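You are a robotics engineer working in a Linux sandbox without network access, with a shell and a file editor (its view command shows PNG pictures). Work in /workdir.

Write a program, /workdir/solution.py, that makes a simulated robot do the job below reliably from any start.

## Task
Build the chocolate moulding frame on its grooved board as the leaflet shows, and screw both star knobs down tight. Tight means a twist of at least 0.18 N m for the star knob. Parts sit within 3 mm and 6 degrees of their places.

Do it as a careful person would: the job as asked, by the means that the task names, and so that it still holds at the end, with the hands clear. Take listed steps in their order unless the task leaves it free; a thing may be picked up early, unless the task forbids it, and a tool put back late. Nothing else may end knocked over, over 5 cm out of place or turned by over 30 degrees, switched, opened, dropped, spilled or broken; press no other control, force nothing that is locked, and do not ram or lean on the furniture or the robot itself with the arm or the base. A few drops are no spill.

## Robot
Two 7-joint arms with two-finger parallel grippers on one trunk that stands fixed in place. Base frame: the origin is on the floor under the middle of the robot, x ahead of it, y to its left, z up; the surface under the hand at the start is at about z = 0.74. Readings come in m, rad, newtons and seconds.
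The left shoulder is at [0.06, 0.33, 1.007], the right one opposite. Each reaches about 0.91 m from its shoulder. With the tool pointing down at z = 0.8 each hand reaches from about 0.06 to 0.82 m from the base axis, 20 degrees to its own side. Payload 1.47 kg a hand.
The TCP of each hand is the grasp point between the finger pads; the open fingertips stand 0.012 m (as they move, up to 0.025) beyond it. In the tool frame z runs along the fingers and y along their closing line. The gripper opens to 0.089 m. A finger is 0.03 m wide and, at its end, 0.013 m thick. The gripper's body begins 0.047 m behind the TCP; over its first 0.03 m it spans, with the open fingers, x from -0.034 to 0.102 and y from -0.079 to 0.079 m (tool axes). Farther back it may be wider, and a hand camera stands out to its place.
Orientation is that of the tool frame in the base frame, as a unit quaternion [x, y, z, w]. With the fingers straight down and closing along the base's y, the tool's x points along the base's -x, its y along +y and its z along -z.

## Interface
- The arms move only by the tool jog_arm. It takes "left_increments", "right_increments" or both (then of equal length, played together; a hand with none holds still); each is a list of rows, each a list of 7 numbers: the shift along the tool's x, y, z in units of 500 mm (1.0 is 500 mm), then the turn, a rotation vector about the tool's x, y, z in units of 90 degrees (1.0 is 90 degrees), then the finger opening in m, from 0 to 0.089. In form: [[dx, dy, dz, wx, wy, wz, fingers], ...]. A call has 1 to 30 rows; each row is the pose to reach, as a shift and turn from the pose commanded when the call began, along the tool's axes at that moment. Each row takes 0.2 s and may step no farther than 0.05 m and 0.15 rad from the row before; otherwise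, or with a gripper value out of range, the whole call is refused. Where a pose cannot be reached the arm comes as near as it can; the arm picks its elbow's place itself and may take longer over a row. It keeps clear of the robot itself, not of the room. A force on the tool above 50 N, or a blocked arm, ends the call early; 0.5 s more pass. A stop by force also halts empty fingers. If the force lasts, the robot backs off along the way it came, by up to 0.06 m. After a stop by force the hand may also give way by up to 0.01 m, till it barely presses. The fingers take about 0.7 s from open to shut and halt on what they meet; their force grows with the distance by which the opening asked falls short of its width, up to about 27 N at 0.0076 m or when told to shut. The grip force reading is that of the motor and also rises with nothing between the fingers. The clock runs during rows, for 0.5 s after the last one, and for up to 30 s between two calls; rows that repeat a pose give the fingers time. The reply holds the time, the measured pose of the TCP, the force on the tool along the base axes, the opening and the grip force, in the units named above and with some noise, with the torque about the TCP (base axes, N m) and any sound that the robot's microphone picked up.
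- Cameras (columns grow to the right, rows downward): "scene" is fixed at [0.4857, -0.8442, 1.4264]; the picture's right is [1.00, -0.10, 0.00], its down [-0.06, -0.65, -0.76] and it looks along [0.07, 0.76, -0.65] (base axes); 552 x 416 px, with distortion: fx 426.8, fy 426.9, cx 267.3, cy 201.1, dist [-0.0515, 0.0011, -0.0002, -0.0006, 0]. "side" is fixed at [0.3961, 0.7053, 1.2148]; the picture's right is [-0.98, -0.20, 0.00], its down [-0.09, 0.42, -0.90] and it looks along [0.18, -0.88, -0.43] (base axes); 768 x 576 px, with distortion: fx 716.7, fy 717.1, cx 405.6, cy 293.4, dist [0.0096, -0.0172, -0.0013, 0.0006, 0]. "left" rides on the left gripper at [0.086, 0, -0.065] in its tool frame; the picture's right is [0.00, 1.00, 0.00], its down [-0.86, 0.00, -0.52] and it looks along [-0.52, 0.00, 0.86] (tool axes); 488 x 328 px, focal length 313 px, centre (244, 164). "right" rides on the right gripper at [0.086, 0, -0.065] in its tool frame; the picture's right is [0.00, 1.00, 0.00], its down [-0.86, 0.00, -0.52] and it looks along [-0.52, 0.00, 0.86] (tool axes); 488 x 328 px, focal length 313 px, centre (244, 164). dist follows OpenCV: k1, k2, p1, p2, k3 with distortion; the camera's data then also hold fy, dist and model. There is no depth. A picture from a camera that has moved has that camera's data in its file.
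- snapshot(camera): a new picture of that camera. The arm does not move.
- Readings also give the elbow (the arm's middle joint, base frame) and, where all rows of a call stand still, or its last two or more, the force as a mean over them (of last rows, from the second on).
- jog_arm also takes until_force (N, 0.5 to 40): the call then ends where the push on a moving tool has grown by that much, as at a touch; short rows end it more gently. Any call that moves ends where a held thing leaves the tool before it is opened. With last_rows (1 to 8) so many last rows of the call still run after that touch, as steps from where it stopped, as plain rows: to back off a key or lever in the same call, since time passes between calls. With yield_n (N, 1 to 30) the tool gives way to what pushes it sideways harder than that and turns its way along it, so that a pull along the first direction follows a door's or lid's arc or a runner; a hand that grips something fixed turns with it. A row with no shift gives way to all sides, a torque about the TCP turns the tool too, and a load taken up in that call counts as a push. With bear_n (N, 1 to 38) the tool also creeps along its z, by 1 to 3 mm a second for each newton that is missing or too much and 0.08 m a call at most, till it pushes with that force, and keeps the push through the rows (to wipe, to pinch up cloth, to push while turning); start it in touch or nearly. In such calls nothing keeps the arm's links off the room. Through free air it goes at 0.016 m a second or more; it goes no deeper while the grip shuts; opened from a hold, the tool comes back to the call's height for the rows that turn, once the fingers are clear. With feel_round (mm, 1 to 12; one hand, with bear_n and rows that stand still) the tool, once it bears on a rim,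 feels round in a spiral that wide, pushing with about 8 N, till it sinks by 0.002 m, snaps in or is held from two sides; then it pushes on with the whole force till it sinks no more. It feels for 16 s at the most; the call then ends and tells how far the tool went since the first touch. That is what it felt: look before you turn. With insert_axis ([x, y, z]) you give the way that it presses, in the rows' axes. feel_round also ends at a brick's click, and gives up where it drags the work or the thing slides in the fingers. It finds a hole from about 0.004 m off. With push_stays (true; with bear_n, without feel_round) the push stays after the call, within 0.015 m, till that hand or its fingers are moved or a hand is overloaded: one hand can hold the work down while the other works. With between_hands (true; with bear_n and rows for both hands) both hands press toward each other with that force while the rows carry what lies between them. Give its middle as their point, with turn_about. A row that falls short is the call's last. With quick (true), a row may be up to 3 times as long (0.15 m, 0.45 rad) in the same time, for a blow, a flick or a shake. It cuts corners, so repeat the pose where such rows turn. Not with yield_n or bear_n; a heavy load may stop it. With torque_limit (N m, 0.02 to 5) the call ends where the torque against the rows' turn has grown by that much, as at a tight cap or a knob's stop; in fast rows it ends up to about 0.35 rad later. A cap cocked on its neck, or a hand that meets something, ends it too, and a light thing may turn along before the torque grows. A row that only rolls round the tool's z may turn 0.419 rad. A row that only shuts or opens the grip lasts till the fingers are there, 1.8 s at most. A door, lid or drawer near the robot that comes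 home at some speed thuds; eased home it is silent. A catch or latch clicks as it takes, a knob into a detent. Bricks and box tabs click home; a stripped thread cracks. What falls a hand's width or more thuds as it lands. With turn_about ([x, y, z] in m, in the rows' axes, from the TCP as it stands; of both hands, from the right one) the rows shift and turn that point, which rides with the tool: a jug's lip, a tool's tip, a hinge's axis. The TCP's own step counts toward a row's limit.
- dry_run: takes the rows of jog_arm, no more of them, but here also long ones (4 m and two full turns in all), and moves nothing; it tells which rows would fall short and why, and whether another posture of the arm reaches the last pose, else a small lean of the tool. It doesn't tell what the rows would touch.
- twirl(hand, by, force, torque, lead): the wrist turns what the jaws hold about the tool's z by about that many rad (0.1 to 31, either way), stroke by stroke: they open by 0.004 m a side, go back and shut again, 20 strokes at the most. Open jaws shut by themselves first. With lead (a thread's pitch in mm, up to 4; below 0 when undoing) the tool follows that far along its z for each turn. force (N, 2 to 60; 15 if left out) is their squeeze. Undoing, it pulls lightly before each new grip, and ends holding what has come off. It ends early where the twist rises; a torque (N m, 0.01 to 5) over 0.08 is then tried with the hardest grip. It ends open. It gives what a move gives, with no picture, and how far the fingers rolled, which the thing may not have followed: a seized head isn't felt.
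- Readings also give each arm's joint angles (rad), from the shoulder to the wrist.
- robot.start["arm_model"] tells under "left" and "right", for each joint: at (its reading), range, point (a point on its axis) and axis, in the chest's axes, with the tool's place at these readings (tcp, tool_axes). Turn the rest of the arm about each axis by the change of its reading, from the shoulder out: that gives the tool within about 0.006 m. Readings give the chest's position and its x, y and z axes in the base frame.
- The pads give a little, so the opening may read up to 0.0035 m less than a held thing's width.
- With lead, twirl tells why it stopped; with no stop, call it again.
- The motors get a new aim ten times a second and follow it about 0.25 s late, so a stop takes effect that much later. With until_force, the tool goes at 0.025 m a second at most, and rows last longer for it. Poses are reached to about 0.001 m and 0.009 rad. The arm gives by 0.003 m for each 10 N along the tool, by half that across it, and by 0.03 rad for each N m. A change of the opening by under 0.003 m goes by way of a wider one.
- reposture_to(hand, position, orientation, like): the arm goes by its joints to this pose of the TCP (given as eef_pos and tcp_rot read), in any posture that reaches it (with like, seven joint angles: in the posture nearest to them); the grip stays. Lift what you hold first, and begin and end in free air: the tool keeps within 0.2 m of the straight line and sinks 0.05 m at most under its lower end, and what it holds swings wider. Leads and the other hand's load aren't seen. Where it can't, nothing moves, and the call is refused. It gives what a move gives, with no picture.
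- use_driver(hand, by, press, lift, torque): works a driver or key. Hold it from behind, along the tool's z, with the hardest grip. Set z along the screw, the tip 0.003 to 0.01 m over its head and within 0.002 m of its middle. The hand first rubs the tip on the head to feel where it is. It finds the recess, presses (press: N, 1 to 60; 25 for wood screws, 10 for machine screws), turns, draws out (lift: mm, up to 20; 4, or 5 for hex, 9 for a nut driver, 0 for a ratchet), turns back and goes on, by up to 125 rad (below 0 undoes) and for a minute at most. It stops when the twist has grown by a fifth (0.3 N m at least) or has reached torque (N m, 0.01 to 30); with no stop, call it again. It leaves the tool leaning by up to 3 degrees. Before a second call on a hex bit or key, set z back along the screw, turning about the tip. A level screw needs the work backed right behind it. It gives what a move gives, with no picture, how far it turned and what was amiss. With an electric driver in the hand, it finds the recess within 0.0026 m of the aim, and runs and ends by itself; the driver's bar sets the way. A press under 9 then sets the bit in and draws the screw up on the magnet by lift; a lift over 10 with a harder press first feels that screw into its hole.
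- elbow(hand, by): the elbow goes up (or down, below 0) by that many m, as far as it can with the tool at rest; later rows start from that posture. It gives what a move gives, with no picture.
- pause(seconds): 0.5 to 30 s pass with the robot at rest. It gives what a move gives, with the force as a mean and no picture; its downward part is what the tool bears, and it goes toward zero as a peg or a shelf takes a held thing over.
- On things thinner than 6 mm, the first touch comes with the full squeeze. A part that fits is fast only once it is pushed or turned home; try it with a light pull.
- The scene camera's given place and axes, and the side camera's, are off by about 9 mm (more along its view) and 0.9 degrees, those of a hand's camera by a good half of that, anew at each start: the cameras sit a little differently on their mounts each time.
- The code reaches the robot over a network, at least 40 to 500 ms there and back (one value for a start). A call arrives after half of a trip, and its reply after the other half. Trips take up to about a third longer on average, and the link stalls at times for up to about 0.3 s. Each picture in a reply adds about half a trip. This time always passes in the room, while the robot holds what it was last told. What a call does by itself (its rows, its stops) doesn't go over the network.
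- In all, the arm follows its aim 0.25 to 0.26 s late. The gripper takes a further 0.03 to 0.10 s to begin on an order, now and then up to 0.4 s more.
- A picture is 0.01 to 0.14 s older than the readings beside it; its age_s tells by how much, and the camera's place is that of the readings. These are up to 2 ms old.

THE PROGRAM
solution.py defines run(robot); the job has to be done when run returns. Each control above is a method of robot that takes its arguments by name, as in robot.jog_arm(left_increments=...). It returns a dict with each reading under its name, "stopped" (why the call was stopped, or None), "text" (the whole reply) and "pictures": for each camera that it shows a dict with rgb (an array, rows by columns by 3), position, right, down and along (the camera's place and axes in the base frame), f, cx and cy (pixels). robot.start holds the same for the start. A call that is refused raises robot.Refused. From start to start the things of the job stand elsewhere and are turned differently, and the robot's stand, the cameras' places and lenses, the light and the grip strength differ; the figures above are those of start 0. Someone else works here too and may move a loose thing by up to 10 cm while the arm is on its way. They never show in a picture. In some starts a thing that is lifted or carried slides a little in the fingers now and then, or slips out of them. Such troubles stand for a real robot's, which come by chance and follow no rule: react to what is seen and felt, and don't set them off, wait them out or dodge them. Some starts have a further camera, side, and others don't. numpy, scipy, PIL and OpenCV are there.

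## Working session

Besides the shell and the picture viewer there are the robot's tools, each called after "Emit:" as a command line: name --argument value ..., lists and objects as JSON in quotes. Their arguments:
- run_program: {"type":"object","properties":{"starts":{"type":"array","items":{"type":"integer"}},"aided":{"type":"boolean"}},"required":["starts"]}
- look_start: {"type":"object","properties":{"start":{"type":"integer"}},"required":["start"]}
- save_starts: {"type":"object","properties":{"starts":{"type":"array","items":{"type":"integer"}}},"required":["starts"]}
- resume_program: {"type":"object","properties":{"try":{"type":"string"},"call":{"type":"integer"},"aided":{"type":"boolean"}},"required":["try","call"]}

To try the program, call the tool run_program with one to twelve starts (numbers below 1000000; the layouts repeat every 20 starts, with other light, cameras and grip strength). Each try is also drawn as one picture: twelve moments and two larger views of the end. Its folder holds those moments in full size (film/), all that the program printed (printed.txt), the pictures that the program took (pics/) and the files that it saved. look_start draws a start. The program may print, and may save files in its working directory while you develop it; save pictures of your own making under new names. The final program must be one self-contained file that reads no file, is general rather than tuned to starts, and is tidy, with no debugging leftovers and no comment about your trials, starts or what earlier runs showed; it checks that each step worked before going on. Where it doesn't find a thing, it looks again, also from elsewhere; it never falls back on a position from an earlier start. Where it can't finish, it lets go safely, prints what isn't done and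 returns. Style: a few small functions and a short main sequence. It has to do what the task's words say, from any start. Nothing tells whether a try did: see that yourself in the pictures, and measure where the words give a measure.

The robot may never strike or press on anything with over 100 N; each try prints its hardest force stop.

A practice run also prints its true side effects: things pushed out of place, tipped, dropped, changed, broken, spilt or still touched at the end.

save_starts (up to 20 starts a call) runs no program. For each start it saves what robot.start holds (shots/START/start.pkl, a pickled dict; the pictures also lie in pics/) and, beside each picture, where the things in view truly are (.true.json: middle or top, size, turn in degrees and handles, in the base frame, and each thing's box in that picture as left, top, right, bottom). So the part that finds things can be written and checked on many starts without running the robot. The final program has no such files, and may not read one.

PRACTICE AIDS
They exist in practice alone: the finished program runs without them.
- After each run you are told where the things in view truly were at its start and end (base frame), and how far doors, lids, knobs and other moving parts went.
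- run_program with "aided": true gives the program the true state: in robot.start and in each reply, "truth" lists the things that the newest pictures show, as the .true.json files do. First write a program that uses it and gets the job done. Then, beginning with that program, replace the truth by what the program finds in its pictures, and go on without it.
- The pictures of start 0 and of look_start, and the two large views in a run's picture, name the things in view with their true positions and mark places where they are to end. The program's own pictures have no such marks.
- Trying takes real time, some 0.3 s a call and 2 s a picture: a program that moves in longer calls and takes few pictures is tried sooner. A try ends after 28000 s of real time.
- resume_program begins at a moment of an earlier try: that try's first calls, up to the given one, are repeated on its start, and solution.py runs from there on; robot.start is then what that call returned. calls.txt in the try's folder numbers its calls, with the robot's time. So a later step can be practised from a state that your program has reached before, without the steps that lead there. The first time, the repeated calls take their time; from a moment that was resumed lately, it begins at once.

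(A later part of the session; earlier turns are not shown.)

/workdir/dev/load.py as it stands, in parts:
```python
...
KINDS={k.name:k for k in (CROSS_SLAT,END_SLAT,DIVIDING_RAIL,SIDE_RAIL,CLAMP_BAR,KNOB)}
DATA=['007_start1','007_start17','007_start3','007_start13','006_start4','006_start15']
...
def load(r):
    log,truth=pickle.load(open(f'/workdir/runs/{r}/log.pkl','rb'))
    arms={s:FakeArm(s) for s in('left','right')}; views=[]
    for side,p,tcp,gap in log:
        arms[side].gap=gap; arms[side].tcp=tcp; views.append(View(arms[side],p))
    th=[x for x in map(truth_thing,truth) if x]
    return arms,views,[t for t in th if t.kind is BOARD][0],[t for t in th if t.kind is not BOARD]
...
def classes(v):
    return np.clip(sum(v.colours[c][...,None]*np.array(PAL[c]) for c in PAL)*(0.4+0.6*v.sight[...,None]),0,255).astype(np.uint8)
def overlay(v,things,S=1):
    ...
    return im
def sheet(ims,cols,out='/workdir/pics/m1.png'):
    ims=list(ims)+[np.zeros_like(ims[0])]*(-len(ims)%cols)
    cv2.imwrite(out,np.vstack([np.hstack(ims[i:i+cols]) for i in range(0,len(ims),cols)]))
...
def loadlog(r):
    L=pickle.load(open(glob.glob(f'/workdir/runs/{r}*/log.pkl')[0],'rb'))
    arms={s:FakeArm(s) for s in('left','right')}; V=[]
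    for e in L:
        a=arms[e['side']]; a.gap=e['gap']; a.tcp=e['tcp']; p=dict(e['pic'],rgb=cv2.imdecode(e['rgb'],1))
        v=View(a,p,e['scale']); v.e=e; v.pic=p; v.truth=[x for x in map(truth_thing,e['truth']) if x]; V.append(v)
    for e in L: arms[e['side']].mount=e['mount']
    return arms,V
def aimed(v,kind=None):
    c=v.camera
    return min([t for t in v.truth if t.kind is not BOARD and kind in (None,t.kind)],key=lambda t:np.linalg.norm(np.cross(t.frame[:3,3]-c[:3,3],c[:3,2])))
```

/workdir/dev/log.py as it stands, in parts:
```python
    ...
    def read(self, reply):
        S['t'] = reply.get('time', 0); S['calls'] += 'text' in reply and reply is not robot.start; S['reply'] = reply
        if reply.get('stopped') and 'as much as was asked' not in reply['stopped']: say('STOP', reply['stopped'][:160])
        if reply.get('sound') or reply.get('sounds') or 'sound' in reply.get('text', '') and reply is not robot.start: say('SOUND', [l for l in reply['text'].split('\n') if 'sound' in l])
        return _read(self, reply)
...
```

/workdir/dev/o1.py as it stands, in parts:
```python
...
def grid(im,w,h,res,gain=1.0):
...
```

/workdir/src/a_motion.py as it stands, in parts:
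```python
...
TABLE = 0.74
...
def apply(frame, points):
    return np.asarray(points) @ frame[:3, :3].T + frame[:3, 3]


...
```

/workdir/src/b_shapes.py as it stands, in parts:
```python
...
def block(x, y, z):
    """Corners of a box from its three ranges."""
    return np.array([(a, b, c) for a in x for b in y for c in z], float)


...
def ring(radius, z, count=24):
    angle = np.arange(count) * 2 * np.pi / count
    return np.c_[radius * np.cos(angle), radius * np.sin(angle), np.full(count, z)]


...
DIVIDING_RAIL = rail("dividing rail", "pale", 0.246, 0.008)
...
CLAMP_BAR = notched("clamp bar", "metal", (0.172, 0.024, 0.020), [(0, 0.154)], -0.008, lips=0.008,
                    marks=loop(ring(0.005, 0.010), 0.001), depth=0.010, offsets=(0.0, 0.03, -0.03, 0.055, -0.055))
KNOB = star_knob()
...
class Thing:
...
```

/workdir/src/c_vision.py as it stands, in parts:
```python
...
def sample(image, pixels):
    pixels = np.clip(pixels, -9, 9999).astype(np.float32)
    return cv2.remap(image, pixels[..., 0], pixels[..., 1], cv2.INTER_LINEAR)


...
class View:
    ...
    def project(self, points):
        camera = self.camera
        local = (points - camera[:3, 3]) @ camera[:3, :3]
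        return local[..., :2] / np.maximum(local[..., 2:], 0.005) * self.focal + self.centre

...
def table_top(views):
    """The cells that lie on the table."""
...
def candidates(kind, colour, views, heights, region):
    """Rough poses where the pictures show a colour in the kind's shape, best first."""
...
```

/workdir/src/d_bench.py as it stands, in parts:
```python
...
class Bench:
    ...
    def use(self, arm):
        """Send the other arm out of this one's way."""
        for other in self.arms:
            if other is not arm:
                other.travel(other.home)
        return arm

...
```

```bash
cd /workdir; cat > dev/joints.py <<'E'
import re,sys,numpy as np
import matplotlib; matplotlib.use('Agg'); import matplotlib.pyplot as plt
runs=sys.argv[1:]; fig,ax=plt.subplots(len(runs),2,figsize=(18,2.4*len(runs)),squeeze=False)
for k,r in enumerate(runs):
    for s,side in enumerate('lr'):
        rows=[(int(l.split()[0]),eval(re.findall(r'\[[^\]]*\]',l)[1])) for l in open(f'runs/{r}/moves.txt') if l.split()[1]==side]
        n=np.array([a for a,b in rows]); J=np.array([b for a,b in rows])
        for j in (0,1,2,4,6): ax[k,s].plot(n,J[:,j],'.-',ms=2,lw=.6,label=f'J{j+1}')
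        ax[k,s].set_title(r+side,fontsize=8); ax[k,s].set_ylim(-3.3,3.3); ax[k,s].grid()
ax[0,0].legend(); plt.tight_layout(); plt.savefig('pics/m1.png',dpi=90)
E
python3 dev/joints.py 012_start{0,3,5,10,17} 2>&1 | tail -1; awk '$2=="l" && $1<=141' runs/012_start5/moves.txt | sed -e 's/err.*tw/tw/' -e 's/\] \[.*//' | awk '{$4="";print}' | cut -c1-120 | awk 'NR<45 || NR%3==0' | head -64
```

```text
ModuleNotFoundError: No module named 'matplotlib'
3 l 11  [ 380 379 1060] tw 2.99 st 0.262 [-0.41, -1.01, 0.14, 2.71, 0.35, 0.93, -0.44
5 l 6  [ 542 381 1060] tw 3.04 st 0.371 [-0.47, -0.37, 0.31, 2.33, 0.31, 0.65, -0.34
7 l 5  [ 699 380 1059] tw 3.06 st 0.502 [-0.46, 0.18, 0.4, 1.78, -0.04, 0.65, -0.06
9 l 8  [ 700 103 1060] tw 3.48 st 0.544 [0.0, 0.36, 0.48, 1.54, -0.51, 0.83, 0.67
11 l 6  [ 538 97 1058] tw 3.59 st 0.421 [-0.01, -0.17, 0.51, 2.13, -0.27, 0.7, 0.68
13 l 5  [ 381 99 1060] tw 3.77 st 0.329 [0.21, -0.69, 0.48, 2.49, -0.03, 0.83, 0.69
15 l 11  [ 361 449 1052] tw 2.02 st 0.383 [0.27, -0.62, -0.48, 2.28, -0.28, 1.43, -0.83
37 l 16  [627 -31 903] tw 4.57 st 0.623 [0.56, 0.86, -0.12, 0.97, 0.29, 1.38, 1.28
39 l 12  [616 -96 935] tw 3.55 st 0.627 [0.68, 0.84, -0.02, 0.92, -0.02, 1.29, 0.42
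41 l 14  [581 -69 970] tw 2.22 st 0.550 [0.23, 0.5, 0.41, 1.52, 0.23, 0.93, -1.12
43 l 15  [ 508 -102 915] tw 0.97 st 0.545 [0.45, 0.54, 0.46, 1.53, -0.42, 1.07, -1.9
45 l 23  [656 152 886] tw 2.85 st 0.401 [0.65, 0.38, -0.47, 2.16, -0.72, -0.14, 0.44
46 l 5  [681 196 880] tw 3.19 st 0.402 [0.62, 0.48, -0.54, 2.18, -0.52, -0.35, 0.66
47 l 2  [681 196 872] tw 3.19 st 0.401 [0.64, 0.51, -0.56, 2.18, -0.5, -0.39, 0.65
49 l 2  [681 196 879] tw 3.19 st 0.401 [0.63, 0.49, -0.55, 2.18, -0.51, -0.38, 0.65
50 l 7  [774 184 893] tw 3.19 st 0.630 [0.04, 0.97, 0.36, 0.88, -0.32, 1.2, 0.17
52 l 14  [744 150 880] tw 1.68 st 0.608 [0.02, 0.89, 0.5, 1.09, -0.62, 1.16, -1.15
53 l 3  [742 153 829] tw 1.68 st 0.598 [-0.01, 0.94, 0.53, 1.17, -0.68, 1.06, -1.1
55 l 2  [750 152 799] tw 1.68 st 0.604 [0.01, 1.02, 0.5, 1.11, -0.7, 1.03, -1.09
56 l 2  [748 151 798] tw 1.67 st 0.603 [0.01, 1.01, 0.5, 1.13, -0.7, 1.03, -1.1
57 l 2  [748 153 800] tw 1.68 st 0.601 [0.01, 1.0, 0.5, 1.14, -0.7, 1.02, -1.09
58 l 2  [748 153 799] tw 1.68 st 0.601 [0.01, 1.0, 0.5, 1.14, -0.7, 1.02, -1.09
59 l 7  [751 152 778] tw 1.68 st 0.605 [0.02, 1.05, 0.48, 1.11, -0.7, 1.0, -1.09
60 l 4  [751 152 778] tw 1.68 st 0.605 [0.02, 1.05, 0.48, 1.11, -0.7, 1.0, -1.09
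61 l 8  [747 153 807] tw 1.68 st 0.602 [0.01, 0.99, 0.5, 1.13, -0.68, 1.04, -1.1
62 l 3  [746 152 881] tw 1.68 st 0.610 [0.02, 0.9, 0.52, 1.07, -0.63, 1.18, -1.15
63 l 14  [ 543 -194 880] tw 0.76 st 0.620 [0.49, 1.03, 0.78, 0.96, -0.79, 1.29, -2.06
65 l 3  [ 543 -197 817] tw 0.76 st 0.615 [0.49, 1.1, 0.74, 1.01, -0.82, 1.18, -2.03
67 l 2  [ 544 -197 814] tw 0.76 st 0.615 [0.49, 1.1, 0.74, 1.01, -0.82, 1.18, -2.03
68 l 2  [ 544 -198 813] tw 0.77 st 0.617 [0.5, 1.11, 0.73, 0.99, -0.82, 1.19, -2.03
69 l 2  [ 544 -197 813] tw 0.77 st 0.617 [0.5, 1.11, 0.73, 0.99, -0.82, 1.19, -2.03
70 l 2  [ 544 -196 813] tw 0.76 st 0.615 [0.49, 1.1, 0.73, 1.01, -0.82, 1.18, -2.03
71 l 6  [ 544 -196 802] tw 0.76 st 0.614 [0.49, 1.11, 0.73, 1.02, -0.83, 1.15, -2.02
72 l 4  [ 544 -195 800] tw 0.76 st 0.612 [0.48, 1.11, 0.73, 1.03, -0.83, 1.14, -2.02
73 l 7  [ 543 -196 844] tw 0.76 st 0.616 [0.49, 1.06, 0.74, 1.0, -0.8, 1.22, -2.04
74 l 2  [ 542 -196 880] tw 0.76 st 0.621 [0.5, 1.02, 0.75, 0.95, -0.77, 1.29, -2.07
75 l 21  [ 361 449 1052] tw 2.03 st 0.382 [-0.85, -0.58, 0.36, 2.29, 0.19, 1.4, -1.31
81 l 14  [578 203 882] tw 1.82 st 0.445 [-0.57, 0.43, 0.58, 1.99, 0.78, 0.97, -2.1
83 l 7  [580 112 901] tw 1.97 st 0.494 [-0.02, 0.37, 0.42, 1.81, -0.02, 0.94, -1.19
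85 l 14  [550 127 879] tw 3.55 st 0.472 [0.24, 0.3, 0.17, 1.92, -0.06, 0.93, 0.45
86 l 3  [551 127 836] tw 3.54 st 0.463 [0.24, 0.37, 0.16, 1.96, -0.08, 0.82, 0.45
88 l 2  [552 128 806] tw 3.53 st 0.458 [0.25, 0.42, 0.15, 1.98, -0.09, 0.74, 0.45
89 l 2  [551 127 805] tw 3.54 st 0.457 [0.25, 0.42, 0.15, 1.99, -0.09, 0.74, 0.46
90 l 7  [551 127 785] tw 3.54 st 0.457 [0.25, 0.47, 0.15, 1.98, -0.09, 0.7, 0.46
91 l 4  [551 127 785] tw 3.54 st 0.457 [0.25, 0.47, 0.15, 1.98, -0.09, 0.7, 0.46
94 l 8  [ 551 -143 880] tw 3.85 st 0.618 [0.65, 0.87, 0.22, 1.02, -0.17, 1.27, 0.78
99 l 2  [ 551 -144 812] tw 3.85 st 0.610 [0.65, 0.94, 0.2, 1.1, -0.18, 1.13, 0.79
102 l 7  [ 550 -144 846] tw 3.85 st 0.611 [0.65, 0.89, 0.21, 1.09, -0.17, 1.18, 0.79
110 l 14  [581 285 878] tw 1.66 st 0.465 [0.14, 0.46, -0.43, 1.87, 1.03, 1.36, -2.35
115 l 3  [609 208 833] tw 3.37 st 0.492 [0.85, 0.59, -0.73, 1.81, 0.48, 0.93, -0.08
119 l 4  [611 207 784] tw 3.37 st 0.489 [0.8, 0.68, -0.66, 1.81, 0.54, 0.84, -0.12
122 l 9  [613 -94 879] tw 3.73 st 0.631 [0.9, 1.01, -0.57, 0.85, 0.49, 1.37, 0.41
127 l 7  [617 -93 800] tw 3.73 st 0.624 [0.9, 1.1, -0.53, 0.93, 0.5, 1.22, 0.39
130 l 2  [617 -91 881] tw 3.72 st 0.634 [0.87, 1.02, -0.53, 0.81, 0.46, 1.39, 0.42
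139 l 7  [578 271 899] tw 1.69 st 0.464 [2.04, -0.81, -1.72, 1.91, -0.73, 1.15, -0.99
```

```bash
cd /workdir; sed -n 3,24p runs/012_start10/printed.txt | cut -c1-230; echo ...; sed -n 69,76p runs/012_start10/printed.txt | cut -c1-200; echo ...;  sed -n 112,122p runs/012_start10/printed.txt | cut -c1-200
```

```text
[111s c48 p22] inspect end slat 0.93 err[-0.2 -0.4 -1.3] yaw1.0 tilt0.2/0.0
[111s c48 p22]   grip left hold [-30.   0.  22.] pitch 0.00 lean 0.00 open 27
[119s c51 p23]   hover 0.84 err[-1.   0.4 -0.8] yaw1.1 tilt0.2/0.0
[126s c54 p23]   shut gap 13.9 off [-0.7 -0.2  1.4]
[134s c58 p24]   in hand 0.98 0.98 moved [ 0.4 -1.   0.4] pitch -0.0 err[-1.1  0.8 -2.9] yaw0.1 tilt0.1/1.0
[138s c60 p25]   in hand 0.76 0.91 moved [ 0.  -0.1  0.3] pitch 2.4 err[-1.   1.5  0.8] yaw0.6 tilt2.5/4.0
[146s c64 p25]   inserted True part at [-0.  -0.5  3.8] [-0.5, 0.8, 1.1]
[163s c72 p27]   board 0.59 err[ 0.1  1.6 -0.2] yaw0.8 tilt0.1/0.0
[163s c72 p27]   sits False 0.9 [-1.5  0.5  1.8] err[ 1.2  0.4 -0.4] yaw0.4 tilt1.6/1.0 | seat err[ 2.7 -0.2 -2.1] yaw0.8 tilt0.1/1.0
the end slat is not home in its place; looking again
[206s c98 p39] survey board 0.81 err[-1.5  0.6 -0.6] yaw0.5 tilt0.1/0.0 [array([-0.7, -0.4,  2.3,  5.4, 11.1, -4. ]), array([ 1.5,  2.4, -7.9,  1.7,  4.8, -2.7])]
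      clamp bar 0.97 [ 566 -279  751]; clamp bar 0.96 [ 782 -283  750]; side rail 0.90 [704  22 755]; cross slat 0.90 [743 267 756]; cross slat 0.87 [528 298 762]; end slat 0.86 [552 427 754]; cross slat 0.86 [525 218 762]; end sl
[232s c102 p41] inspect end slat 0.89 err[ 0.9  0.3 -1.1] yaw0.4 tilt1.3/1.0
[232s c102 p41]   sits False 0.89 [-1.6 -1.1  1.3] err[ 0.9  0.3 -1.1] yaw0.4 tilt1.3/1.0 | seat err[ 2.4  1.4 -2.4] yaw0.5 tilt0.1/1.0
[232s c102 p41]   grip right hold [-30.   0.  22.] pitch 0.00 lean 0.00 open 27
[239s c105 p42]   hover 0.9 err[ 1.   0.3 -1.1] yaw0.2 tilt1.2/1.0
[248s c109 p42]   shut gap 13.9 off [ 0.8 -0.6  0.1]
[252s c112 p43]   in hand 0.97 0.97 moved [-1.3 -0.7 -0.4] pitch -0.0 err[-0.5  0.2 -1.3] yaw0.5 tilt0.3/0.0
[256s c114 p44]   in hand 0.96 0.96 moved [-0.1 -0.1 -0. ] pitch -0.1 err[-0.1  0.6 -1. ] yaw0.5 tilt0.3/0.0
[262s c117 p44]   inserted True part at [-0.3 -0.5 -0.5] [-0.5, -0.4, 3.9]
[277s c124 p46]   board 0.63 err[-0.3  1.5 -0.6] yaw0.8 tilt0.1/0.0
[277s c124 p46]   sits True 0.9 [ 0.3 -0.  -0.6] err[ 0.9  0.1 -1. ] yaw0.9 tilt0.2/0.0 | seat err[ 0.6  0.2 -0.4] yaw0.8 tilt0.1/0.0
...
[596s c282 p81]   sits True 0.89 [ 0.1 -1.1 -0.1] err[-0.4  0.8 -1.1] yaw0.8 tilt0.6/0.0 | seat err[-0.5  1.9 -1. ] yaw0.8 tilt0.2/0.0
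[604s c287 p83] inspect dividing rail 0.87 err[ 0.4  0.6 -0.2] yaw0.3 tilt0.3/0.0
[604s c287 p83]   grip left hold [-75.4   0.   51.9] pitch 0.30 lean 0.00 open 21
[612s c290 p84]   hover 0.97 err[ 0.1  0.8 -0.2] yaw0.4 tilt0.3/0.0
[623s c296 p84]   shut gap 7.7 off [0.2 1.  0.6]
[630s c300 p85]   in hand 0.18 0.34 moved [0. 0. 0.] pitch 0.0 err[ 0.7  0.4 -1.7] yaw-0.1 tilt0.1/0.0
the dividing rail sits askew in the fingers; looking again
[647s c305 p85]   put aside [779.1 314.8 752.2]
...
[948s c447 p124]   in hand 0.92 0.92 moved [ 0.5 -0.4  0.5] pitch -0.0 err[-0.  -0.6 -0.5] yaw0.1 tilt0.2/1.0
[951s c449 p125]   in hand 0.91 0.91 moved [-0.1 -0.3 -0.1] pitch 0.0 err[ 0.  -0.5  0.1] yaw0.2 tilt0.3/1.0
[960s c454 p125]   inserted True part at [ 0.9 -1.5 20.3] [-1.9, 0.7, -0.1]
[972s c460 p127]   board 0.7 err[-0.6  1.9 -0.7] yaw0.8 tilt0.1/0.0
[972s c460 p127]   sits True 0.86 [ 0.1 -1.1 -0. ] err[ 0.2 -0.2 -0.6] yaw0.2 tilt0.3/0.0 | seat err[ 0.1  0.9 -0.6] yaw-0.2 tilt0.1/0.0
no star knob is in sight; looking again
[1032s c492 p141]   board 0.7 err[-0.1 -0.6 -0.8] yaw0.9 tilt0.0/0.0
[1032s c492 p141]   sits True 0.88 [-0.2  0.3  0.2] err[ 0.5  0.1 -0.7] yaw0.4 tilt0.3/0.0 | seat err[ 0.7 -0.3 -0.8] yaw-0.1 tilt0.0/0.0
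[1044s c497 p143]   board 0.69 err[-0.4  1.8 -0.6] yaw0.8 tilt0.0/0.0
[1044s c497 p143]   sits True 0.68 [ 0.5 -1.1  0.9] err[ 0.4 -0.4  0.2] yaw0.3 tilt0.3/0.0 | seat err[-0.1  0.7 -0.7] yaw-0.2 tilt0.0/0.0
[1044s c497 p143] survey board 0.69 err[-0.4  1.8 -0.6] yaw0.8 tilt0.0/0.0 [array([-0.7, -0.4,  2.3,  5.4, 11.1, -4. ]), array([ 1.5,  2.4, -7.9,  1.7,  4.8, -2.7])]
```

```bash
cd /workdir; sed -n 66,118p runs/012_start17/printed.txt | grep -v "board 0" | cut -c1-200; echo ...; sed -n 149,152p runs/012_start17/printed.txt | cut -c1-200; echo; sed -n 114,117p runs/012_start5/printed.txt | cut -c1-200
```

```text
[525s c284 p82] inspect side rail 0.9 err[0.4 0.7 0.3] yaw-0.1 tilt0.3/0.0
[525s c284 p82]   grip right hold [-80.   0.  24.] pitch 0.00 lean 0.00 open 27
[532s c287 p83]   hover 0.94 err[0.5 0.2 0.3] yaw-0.2 tilt0.3/0.0
[539s c291 p83]   shut gap 14.2 off [-1.3  1.6 -1.3]
[546s c295 p84]   in hand 0.91 0.91 moved [ 1.7 -0.1  0.6] pitch -0.2 err[ 0.1 -0.3 -0. ] yaw0.4 tilt0.2/0.0
[549s c297 p85]   in hand 0.87 0.87 moved [0.  0.  0.2] pitch -0.1 err[-0.2 -0.3 -0. ] yaw0.4 tilt0.2/0.0
[552s c298 p85]   inserted True part at [ 0.6 -2.1 12.5] [-0.5, -0.2, 1.2]
[565s c305 p87]   sits False 0.81 [ 0.  -4.2  8.4] err[ 0.5  0.8 -0.5] yaw-0.5 tilt37.3/39.0 | seat err[ 0.5  5.  -8.9] yaw-0.6 tilt0.3/39.0
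the side rail is not home in its place; looking again
[613s c337 p101]   sits True 0.76 [ 0.3  0.7 -1.7] err[ 0.   0.7 -0.8] yaw-0.5 tilt0.7/0.0 | seat err[-0.2 -0.   0.9] yaw-0.5 tilt0.2/0.0
[618s c341 p103]   sits True 0.74 [-0.3  1.8 -1.8] err[-0.3  0.4 -0.8] yaw0.4 tilt2.1/0.0 | seat err[-0.1 -1.4  1. ] yaw0.5 tilt0.1/0.0
[624s c345 p105]   sits True 0.72 [ 0.   0.2 -1.3] err[ 0.6  1.4 -0.7] yaw0.4 tilt3.1/0.0 | seat err[0.6 1.2 0.6] yaw0.5 tilt0.1/0.0
[629s c349 p107]   sits True 0.75 [ 0.1  0.5 -1.4] err[-0.2 -0.5 -0.6] yaw0.3 tilt1.4/0.0 | seat err[-0.3 -0.9  0.7] yaw0.4 tilt0.1/0.0
[634s c353 p109]   sits True 0.77 [ 0.3  0.6 -2.1] err[-0.4  0.8 -1.4] yaw-0.5 tilt0.2/0.0 | seat err[-0.8  0.2  0.6] yaw-0.7 tilt0.2/0.0
      star knob 0.97 [ 708 -344  753]; star knob 0.97 [ 553 -540  752]; clamp bar 0.96 [ 799 -515  753]; clamp bar 0.95 [ 612 -433  752]; dividing rail 0.89 [ 789 -157  762]; side rail 0.89 [ 831 -156
[649s c357 p111] inspect side rail 0.67 err[ 0.5  0.9 -0.5] yaw-0.5 tilt37.9/39.0
[649s c357 p111]   sits False 0.67 [ 0.  -3.7  7.5] err[ 0.5  0.9 -0.5] yaw-0.5 tilt37.9/39.0 | seat err[ 0.4  4.6 -7.9] yaw-0.7 tilt0.2/39.0
[649s c357 p111]   grip right hold [-80.   0.  24.] pitch 0.00 lean 0.00 open 27
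[656s c360 p112]   hover 0.87 err[ 0.8  0.5 -0.2] yaw-0.4 tilt37.9/39.0
[663s c363 p112]   shut gap 14.0 off [-0.3 -1.4 -0.7]
[668s c367 p113]   in hand 0.88 0.88 moved [ 0.3 -0.1  0.2] pitch -0.0 err[0.2 0.1 0.5] yaw0.4 tilt0.1/1.0
[671s c369 p114]   in hand 0.87 0.87 moved [0. 0. 0.] pitch -0.0 err[ 0.7 -0.5  0.5] yaw0.4 tilt0.1/0.0
[680s c374 p114]   inserted True part at [ 0.7 -0.4 -0.6] [-2.8, -1.1, 4.7]
[693s c381 p116]   sits True 0.85 [ 0.8 -0.1 -0.4] err[ 0.3  0.8 -0.1] yaw0.4 tilt0.2/0.0 | seat err[-0.5  0.9  0.2] yaw0.4 tilt0.3/0.0
[698s c385 p118] inspect dividing rail 0.89 err[-0.   0.8  0.5] yaw-0.4 tilt0.3/0.0
[698s c385 p118]   grip right hold [-27.   0.  24.] pitch 0.00 lean 0.16 open 23
[705s c388 p119]   hover 0.84 err[0.1 0.2 0.5] yaw-0.4 tilt0.3/0.0
[714s c393 p119]   shut gap 7.7 off [-0.7 -0.9 -0.3]
[720s c397 p120]   in hand 0.52 0.59 moved [-0. -0.  0.] pitch -0.0 err[ 1.  -0.   0.2] yaw-0.3 tilt0.3/0.0
[723s c399 p121]   in hand 0.64 0.64 moved [ 0.  0. -0.] pitch 0.0 err[0.8 0.2 0.4] yaw-0.4 tilt0.4/0.0
[726s c400 p121]   inserted True part at [-0.9 -1.4 12.5] [0.2, 0.0, 0.8]
[738s c407 p123]   sits False 0.76 [-1.6 -0.6 12.6] err[0.3 0.8 0.2] yaw0.4 tilt0.3/0.0 | seat err[  1.9   1.4 -12.4] yaw0.4 tilt0.1/0.0
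the dividing rail is not home in its place; looking again
[782s c438 p137]   sits True 0.86 [ 0.8 -0.1 -0.5] err[-0.1  0.7 -0.4] yaw0.4 tilt0.1/0.0 | seat err[-0.9  0.8  0.1] yaw0.4 tilt0.2/0.0
      star knob 0.97 [ 708 -344  753]; clamp bar 0.96 [ 612 -433  753]; star knob 0.96 [ 553 -541  753]; clamp bar 0.95 [ 799 -516  752]; side rail 0.90 [ 836 -157  759]; dividing rail 0.79 [ 564 -168
[794s c442 p139] inspect dividing rail 0.67 err[ 0.8  0.8 -1.2] yaw0.4 tilt0.2/0.0
[794s c442 p139]   sits False 0.67 [-0.8 -1.  11.4] err[ 0.8  0.8 -1.2] yaw0.4 tilt0.2/0.0 | seat err[  1.7   1.7 -12.6] yaw0.4 tilt0.2/0.0
[794s c442 p139]   grip right hold [-80.   0.  24.] pitch 0.00 lean 0.00 open 21
[800s c445 p140]   hover 0.44 err[ 1.   0.1 -1.2] yaw0.4 tilt0.1/0.0
the dividing rail has been moved; looking again
[846s c477 p154]   sits True 0.86 [ 0.9 -0.2 -0.3] err[ 0.2  0.6 -0.2] yaw0.4 tilt0.1/0.0 | seat err[-0.7  0.9  0.1] yaw0.4 tilt0.3/0.0
...
[1020s c573 p177] inspect clamp bar 0.88 err[-0.5 -0.3 -0. ] yaw0.3 tilt3.3/0.0
[1020s c573 p177]   grip right hold [-2.8 -0.  30.9] pitch 0.45 lean 0.00 open 37
[1026s c576 p178]   hover 0.98 err[-0.4 -0.1  0. ] yaw0.2 tilt3.3/0.0
the fingers didn't get hold of the clamp bar; looking again

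[763s c459 p140] inspect side rail 0.92 err[ 0.3 -0.  -0.2] yaw0.0 tilt0.9/0.0
[763s c459 p140]   grip left hold [-26.5   0.   30.3] pitch 0.15 lean 0.44 open 33
[770s c462 p141]   hover 0.93 err[-0.6 -0.1 -0.2] yaw0.1 tilt0.9/0.0
the fingers didn't get hold of the side rail; looking again
```

```bash
cd /workdir; f(){ awk -v a=$2 -v b=$3 '$1>=a && $1<=b' runs/012_start$1/moves.txt | sed -e 's/ tw [^]]*\]//' | cut -c1-170; echo; }; f 17 294 300; f 17 577 585; f 5 463 470; f 10 449 455;  cat > dev/t10.py <<'E'
exec(open('/workdir/dev/load.py').read())
ims=[]
for r,ii in (('012_start10',(84,24,23)),('012_start17',(119,120,139))):
    arms,V=loadlog(r)
    for i in ii:
        v=V[i]; t=Thing(KINDS[v.e['held'][0]],v.e['tcp']@v.e['held'][1]) if v.e['held'] else aimed(v,DIVIDING_RAIL)
        ims.append(cv2.resize(np.vstack([overlay(v,[t],2),cv2.resize(classes(v),None,fx=2,fy=2)]),(488,656)))
sheet(ims,3)
E
python3 dev/t10.py
```

```text
294 r 8 g/insert/travel/move [ 496 -248  880] err 1.3 0.003 [0.1, 0.2, -1.0] gap 14.2  
296 r 2 g/insert/travel/move [ 496 -246  841] err 1.8 0.003 [0.3, 0.8, -1.0] gap 14.2 {'until_force': 8} 
298 r 14 advance/g/insert/move [ 498 -246  820] err 15.4 0.005 [-0.5, -0.2, 1.2] gap 14.2 {'until_force': 8} stopped in row 12 (right hand): the force on the tool changed
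299 r 4 build/advance/release/grip [ 498 -245  819] err 0.8 0.000 [0.4, 0.9, -0.2] gap 23.3  
300 r 7 build/advance/release/move [ 499 -246  863] err 1.9 0.000 [-0.9, 0.4, 0.3] gap 23.3  

577 r 2 grasp/settle/travel/move [ 786 -513  801] err 1.6 0.004 [-0.2, 0.1, -0.1] gap 37.2 {'until_force': 8} 
578 r 2 build/advance/grasp/settle [ 787 -513  801] err 0.5 0.002 [-0.3, -0.6, -0.3] gap 37.2  
579 r 2 build/advance/grasp/settle [ 787 -514  801] err 0.9 0.002 [0.2, 0.1, -0.2] gap 37.2  
580 r 7 grasp/g/close_on/move [ 790 -516  779] err 2.1 0.004 [0.2, 1.5, 0.5] gap 37.2 {'until_force': 6} 
581 r 4 grasp/g/close_on/grip [ 790 -516  779] err 0.1 0.000 [0.9, -0.4, -0.4] gap 0.0  
582 r 4 grasp/g/close_on/grip [ 789 -516  779] err 0.1 0.000 [0.9, -0.3, 0.3] gap 36.9  
583 r 4 grasp/g/close_on/move [ 787 -514  803] err 1.6 0.003 [0.0, 0.0, 0.4] gap 36.9  
584 r 3 look/use/travel/move [ 788 -518  880] err 3.4 0.000 [0.3, 0.4, 0.8] gap 36.9  
585 r 13 look/use/travel/move [ 357 -453 1048] err 4.2 0.002 [0.5, 0.1, -0.7] gap 36.9  

463 l 2 grasp/settle/travel/move [831  86 796] err 0.6 0.004 [-0.2, 0.3, 0.5] gap 32.7 {'until_force': 8} 
464 l 7 grasp/g/close_on/move [837  88 783] err 7.1 0.006 [-0.3, 0.4, 0.1] gap 32.7 {'until_force': 6} 
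465 l 3 grasp/g/close_on/move [830  86 796] err 0.8 0.002 [-0.1, -0.3, -0.4] gap 32.7  
466 l 4 sweep/look/travel/move [830  85 881] err 1.8 0.004 [-0.8, 0.1, 0.3] gap 88.8  
467 l 16 sweep/look/travel/move [ 412  410 1057] err 3.8 0.006 [0.0, 0.0, -0.3] gap 88.8  
469 l 5 sweep/look/travel/move [ 568  410 1062] err 2.7 0.003 [-0.2, -0.6, 0.4] gap 88.8  

450 r 2 advance/g/insert/settle [ 548 -126  854] err 0.9 0.003 [-0.1, -0.4, -1.7] gap 24.0  
451 r 2 advance/g/insert/settle [ 546 -125  852] err 1.2 0.006 [0.0, 0.0, -1.8] gap 24.0  
452 r 2 advance/g/insert/settle [ 548 -125  852] err 1.2 0.003 [0.4, 0.8, -1.4] gap 24.0  
453 r 2 advance/g/insert/settle [ 548 -125  852] err 0.4 0.009 [0.0, 0.5, -0.8] gap 24.0  
454 r 12 advance/g/insert/move [ 546 -124  843] err 23.2 0.009 [-1.9, 0.7, -0.1] gap 24.0 {'until_force': 8} stopped in row 6 (right hand): the force on the tool changed 
455 r 4 build/advance/release/grip [ 547 -125  844] err 1.4 0.009 [-1.2, -0.5, 0.6] gap 33.6  
```

View /workdir/pics/m1.png

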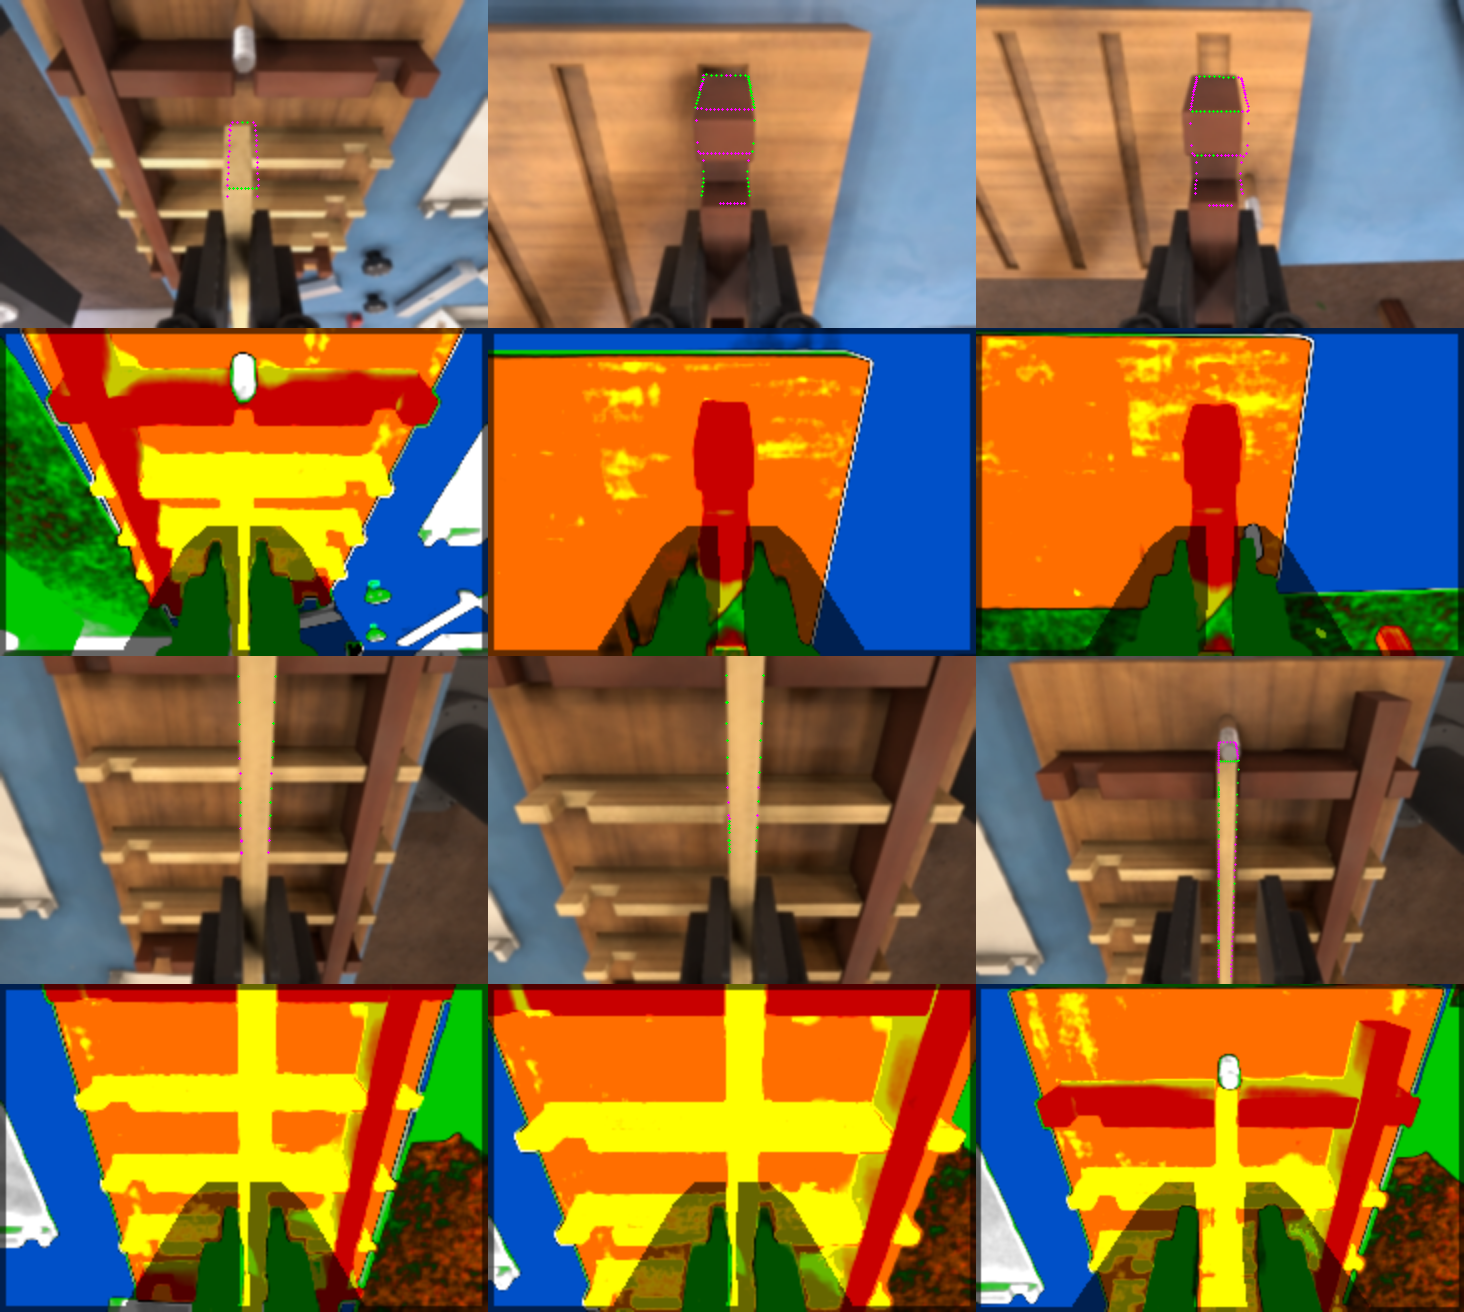

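```bash
cd /workdir; export OMP_NUM_THREADS=1 OPENBLAS_NUM_THREADS=1; sed -n 153,168p runs/012_start17/printed.txt | grep -v "board 0\|sits" | cut -c1-200; sed -n 1,2p runs/012_start10/printed.txt | cut -c1-700; cat > dev/t10.py <<'E'
exec(open('/workdir/dev/load.py').read())
arms,V=loadlog('012_start10')
ims=[]
for i in (7,8,9,10):
    v=V[i]; ims+=[v.rgb[...,::-1].astype(np.uint8),classes(v)]
sheet(ims,4)
ov=V[:12]
for h in (0.012,0.026):
    print([(np.round(f[:3,3]*1000)) for f in candidates(KNOB,'black',ov,[TABLE+h],table_top(ov))])
print([(np.round(f[:3,3]*1000)) for f in candidates(KNOB,'black',ov,TABLE + np.array([0.012, 0.026, 0.045, 0.065]),table_top(ov))])
E
python3 dev/t10.py
```

```text
      star knob 0.97 [ 708 -344  752]; star knob 0.96 [ 553 -541  752]; clamp bar 0.83 [ 850 -436  750]
[1102s c620 p194] inspect clamp bar 0.89 err[-0.8 -0.3  0.2] yaw-0.4 tilt2.9/0.0
[1102s c620 p194]   grip right hold [-2.8 -0.  30.9] pitch 0.45 lean 0.00 open 37
[1106s c623 p195]   hover 0.98 err[-0.7 -0.3  0.3] yaw-0.5 tilt2.9/0.0
[1115s c628 p195]   shut gap 24.3 off [ 0.7  0.9 -1.5]
[1121s c632 p196]   in hand 0.97 0.97 moved [-0.9 -0.2  0.4] pitch -0.1 err[ 0.1 -0.1  0.8] yaw-0.4 tilt0.3/2.0
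[1124s c634 p197]   in hand 0.97 0.97 moved [-0.  -0.   0.2] pitch -0.0 err[-0.7  0.1  0.9] yaw-0.3 tilt0.3/2.0
[1132s c639 p197]   inserted True part at [-0.1  0.6  0.2] [1.5, 0.8, 3.8]
[1161s c654 p201] inspect star knob 0.95 err[ 0.   0.6 -0.2] yaw-30.1 tilt0.8/0.0
[1161s c654 p201]   grip right hold [ 0.  0. 25.] pitch 0.00 lean 0.00 open 44
[1171s c658 p202]   hover 0.9 err[-0.4  0.1 -0.3] yaw-30.1 tilt0.8/0.0
[88s c44 p20] survey board 0.85 err[-0.5  0.7 -0.5] yaw0.9 tilt0.1/0.0 [array([-0.7, -0.4,  2.3,  5.4, 11.1, -4. ]), array([ 1.5,  2.4, -7.9,  1.7,  4.8, -2.7])]
      clamp bar 0.97 [ 782 -283  750]; clamp bar 0.92 [ 566 -279  751]; cross slat 0.91 [742 266 754]; side rail 0.91 [787  24 756]; end slat 0.84 [552 428 753]; end slat 0.84 [528 258 762]; cross slat 0.81 [527 297 762]; side rail 0.71 [703  21 762]; cross slat 0.67 [744  58 763] LYING
[]
[array([ 387., -683.,  766.]), array([846., 451., 766.])]
[array([ 387., -653.,  805.]), array([834., 451., 805.])]
```

View /workdir/pics/m1.png

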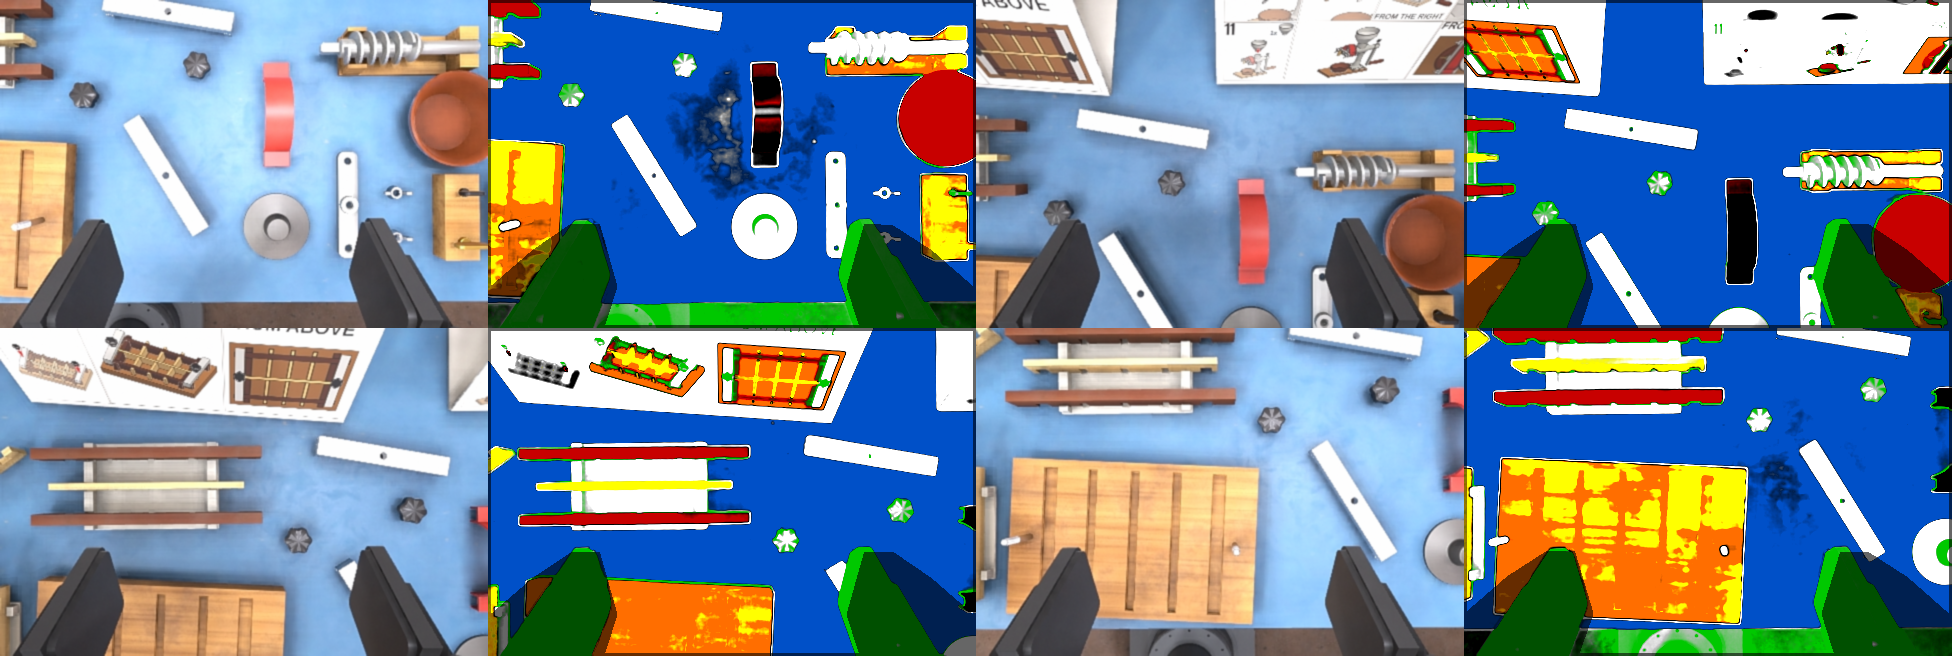

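```bash
cd /workdir; export OMP_NUM_THREADS=1 OPENBLAS_NUM_THREADS=1; cat > dev/t10.py <<'E'
exec(open('/workdir/dev/load.py').read())
def stats(name,V,TH):
    K=[];B=[];T=[]
    for v,th in zip(V,TH):
        light=v.rgb.mean(2); tb=v.colours['table']>0.8
        if tb.mean()<0.15: continue
        t=np.median(light[tb]); T.append(t)
        for u in th:
            if u.kind is KNOB: pts=np.vstack([ring(0.012,0.011),ring(0.008,0.011)]); L=K
            elif u.kind is CLAMP_BAR: pts=block(np.linspace(0.02,0.08,10),(-0.006,0.006),[0.01]); L=B
            else: continue
            px=v.project(apply(u.frame,pts))[None]
            if sample(v.sight,px).min()<1: continue
            l=np.median(sample(light,px)); L.append((l,l/t))
    K=np.array(K);B=np.array(B)
    print(name,'table',np.percentile(T,[5,50,95]).round(),'knob',np.percentile(K[:,0],[5,50,95]).round(),np.percentile(K[:,1],[5,50,95]),'bar',np.percentile(B[:,0],[5,50,95]).round(),np.percentile(B[:,1],[5,50,95]))
for r in ['012_start%d'%s for s in (0,1,3,5,10,17)]+['011_start4','011_start6']:
    arms,V=loadlog(r); V=[v for v in V if not v.e['held']]; stats(r,V,[v.truth for v in V])
for r in DATA:
    arms,views,board,th=load(r); stats(r,views,[th]*len(views))
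E
python3 dev/t10.py
```

```text
012_start0 table [106. 127. 149.] knob [57. 74. 96.] [0.5  0.58 0.73] bar [204. 235. 255.] [1.64 1.91 2.14]
012_start1 table [117. 152. 203.] knob [ 77. 106. 142.] [0.51 0.61 0.77] bar [220. 255. 255.] [1.25 1.47 2.08]
012_start3 table [ 99. 119. 134.] knob [57. 67. 92.] [0.46 0.54 0.73] bar [198. 232. 255.] [1.66 1.96 2.14]
012_start5 table [108. 127. 146.] knob [61. 74. 98.] [0.49 0.58 0.75] bar [218. 248. 255.] [1.73 1.93 2.13]
012_start10 table [117. 152. 203.] knob [ 77. 106. 142.] [0.51 0.61 0.77] bar [220. 255. 255.] [1.25 1.47 2.08]
012_start17 table [ 98. 115. 145.] knob [55. 72. 87.] [0.49 0.62 0.74] bar [186. 231. 255.] [1.62 1.97 2.25]
011_start4 table [ 83. 103. 132.] knob [45. 57. 74.] [0.48 0.59 0.74] bar [171. 209. 255.] [1.7  2.04 2.49]
011_start6 table [ 98. 112. 127.] knob [58. 69. 89.] [0.48 0.58 0.73] bar [192. 226. 255.] [1.56 1.98 2.19]
007_start1 table [108. 116. 132.] knob [61. 69. 93.] [0.51 0.59 0.71] bar [255. 255. 255.] [2.14 2.14 2.14]
007_start17 table [100. 116. 132.] knob [66. 67. 83.] [0.54 0.64 0.66] bar [238. 246. 253.] [1.88 1.93 1.99]
007_start3 table [ 93. 104. 137.] knob [61. 85. 89.] [0.53 0.62 0.64] bar [144. 181. 242.] [1.39 1.56 2.06]
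007_start13 table [ 96. 102. 127.] knob [51. 58. 77.] [0.44 0.5  0.68] bar [185. 196. 249.] [1.39 1.69 2.18]
006_start4 table [ 89. 104. 112.] knob [46. 55. 66.] [0.49 0.53 0.62] bar [151. 212. 237.] [1.62 1.93 2.23]
006_start15 table [ 91. 100. 115.] knob [53. 64. 87.] [0.52 0.53 0.86] bar [144. 191. 221.] [1.45 2.05 2.08]
```

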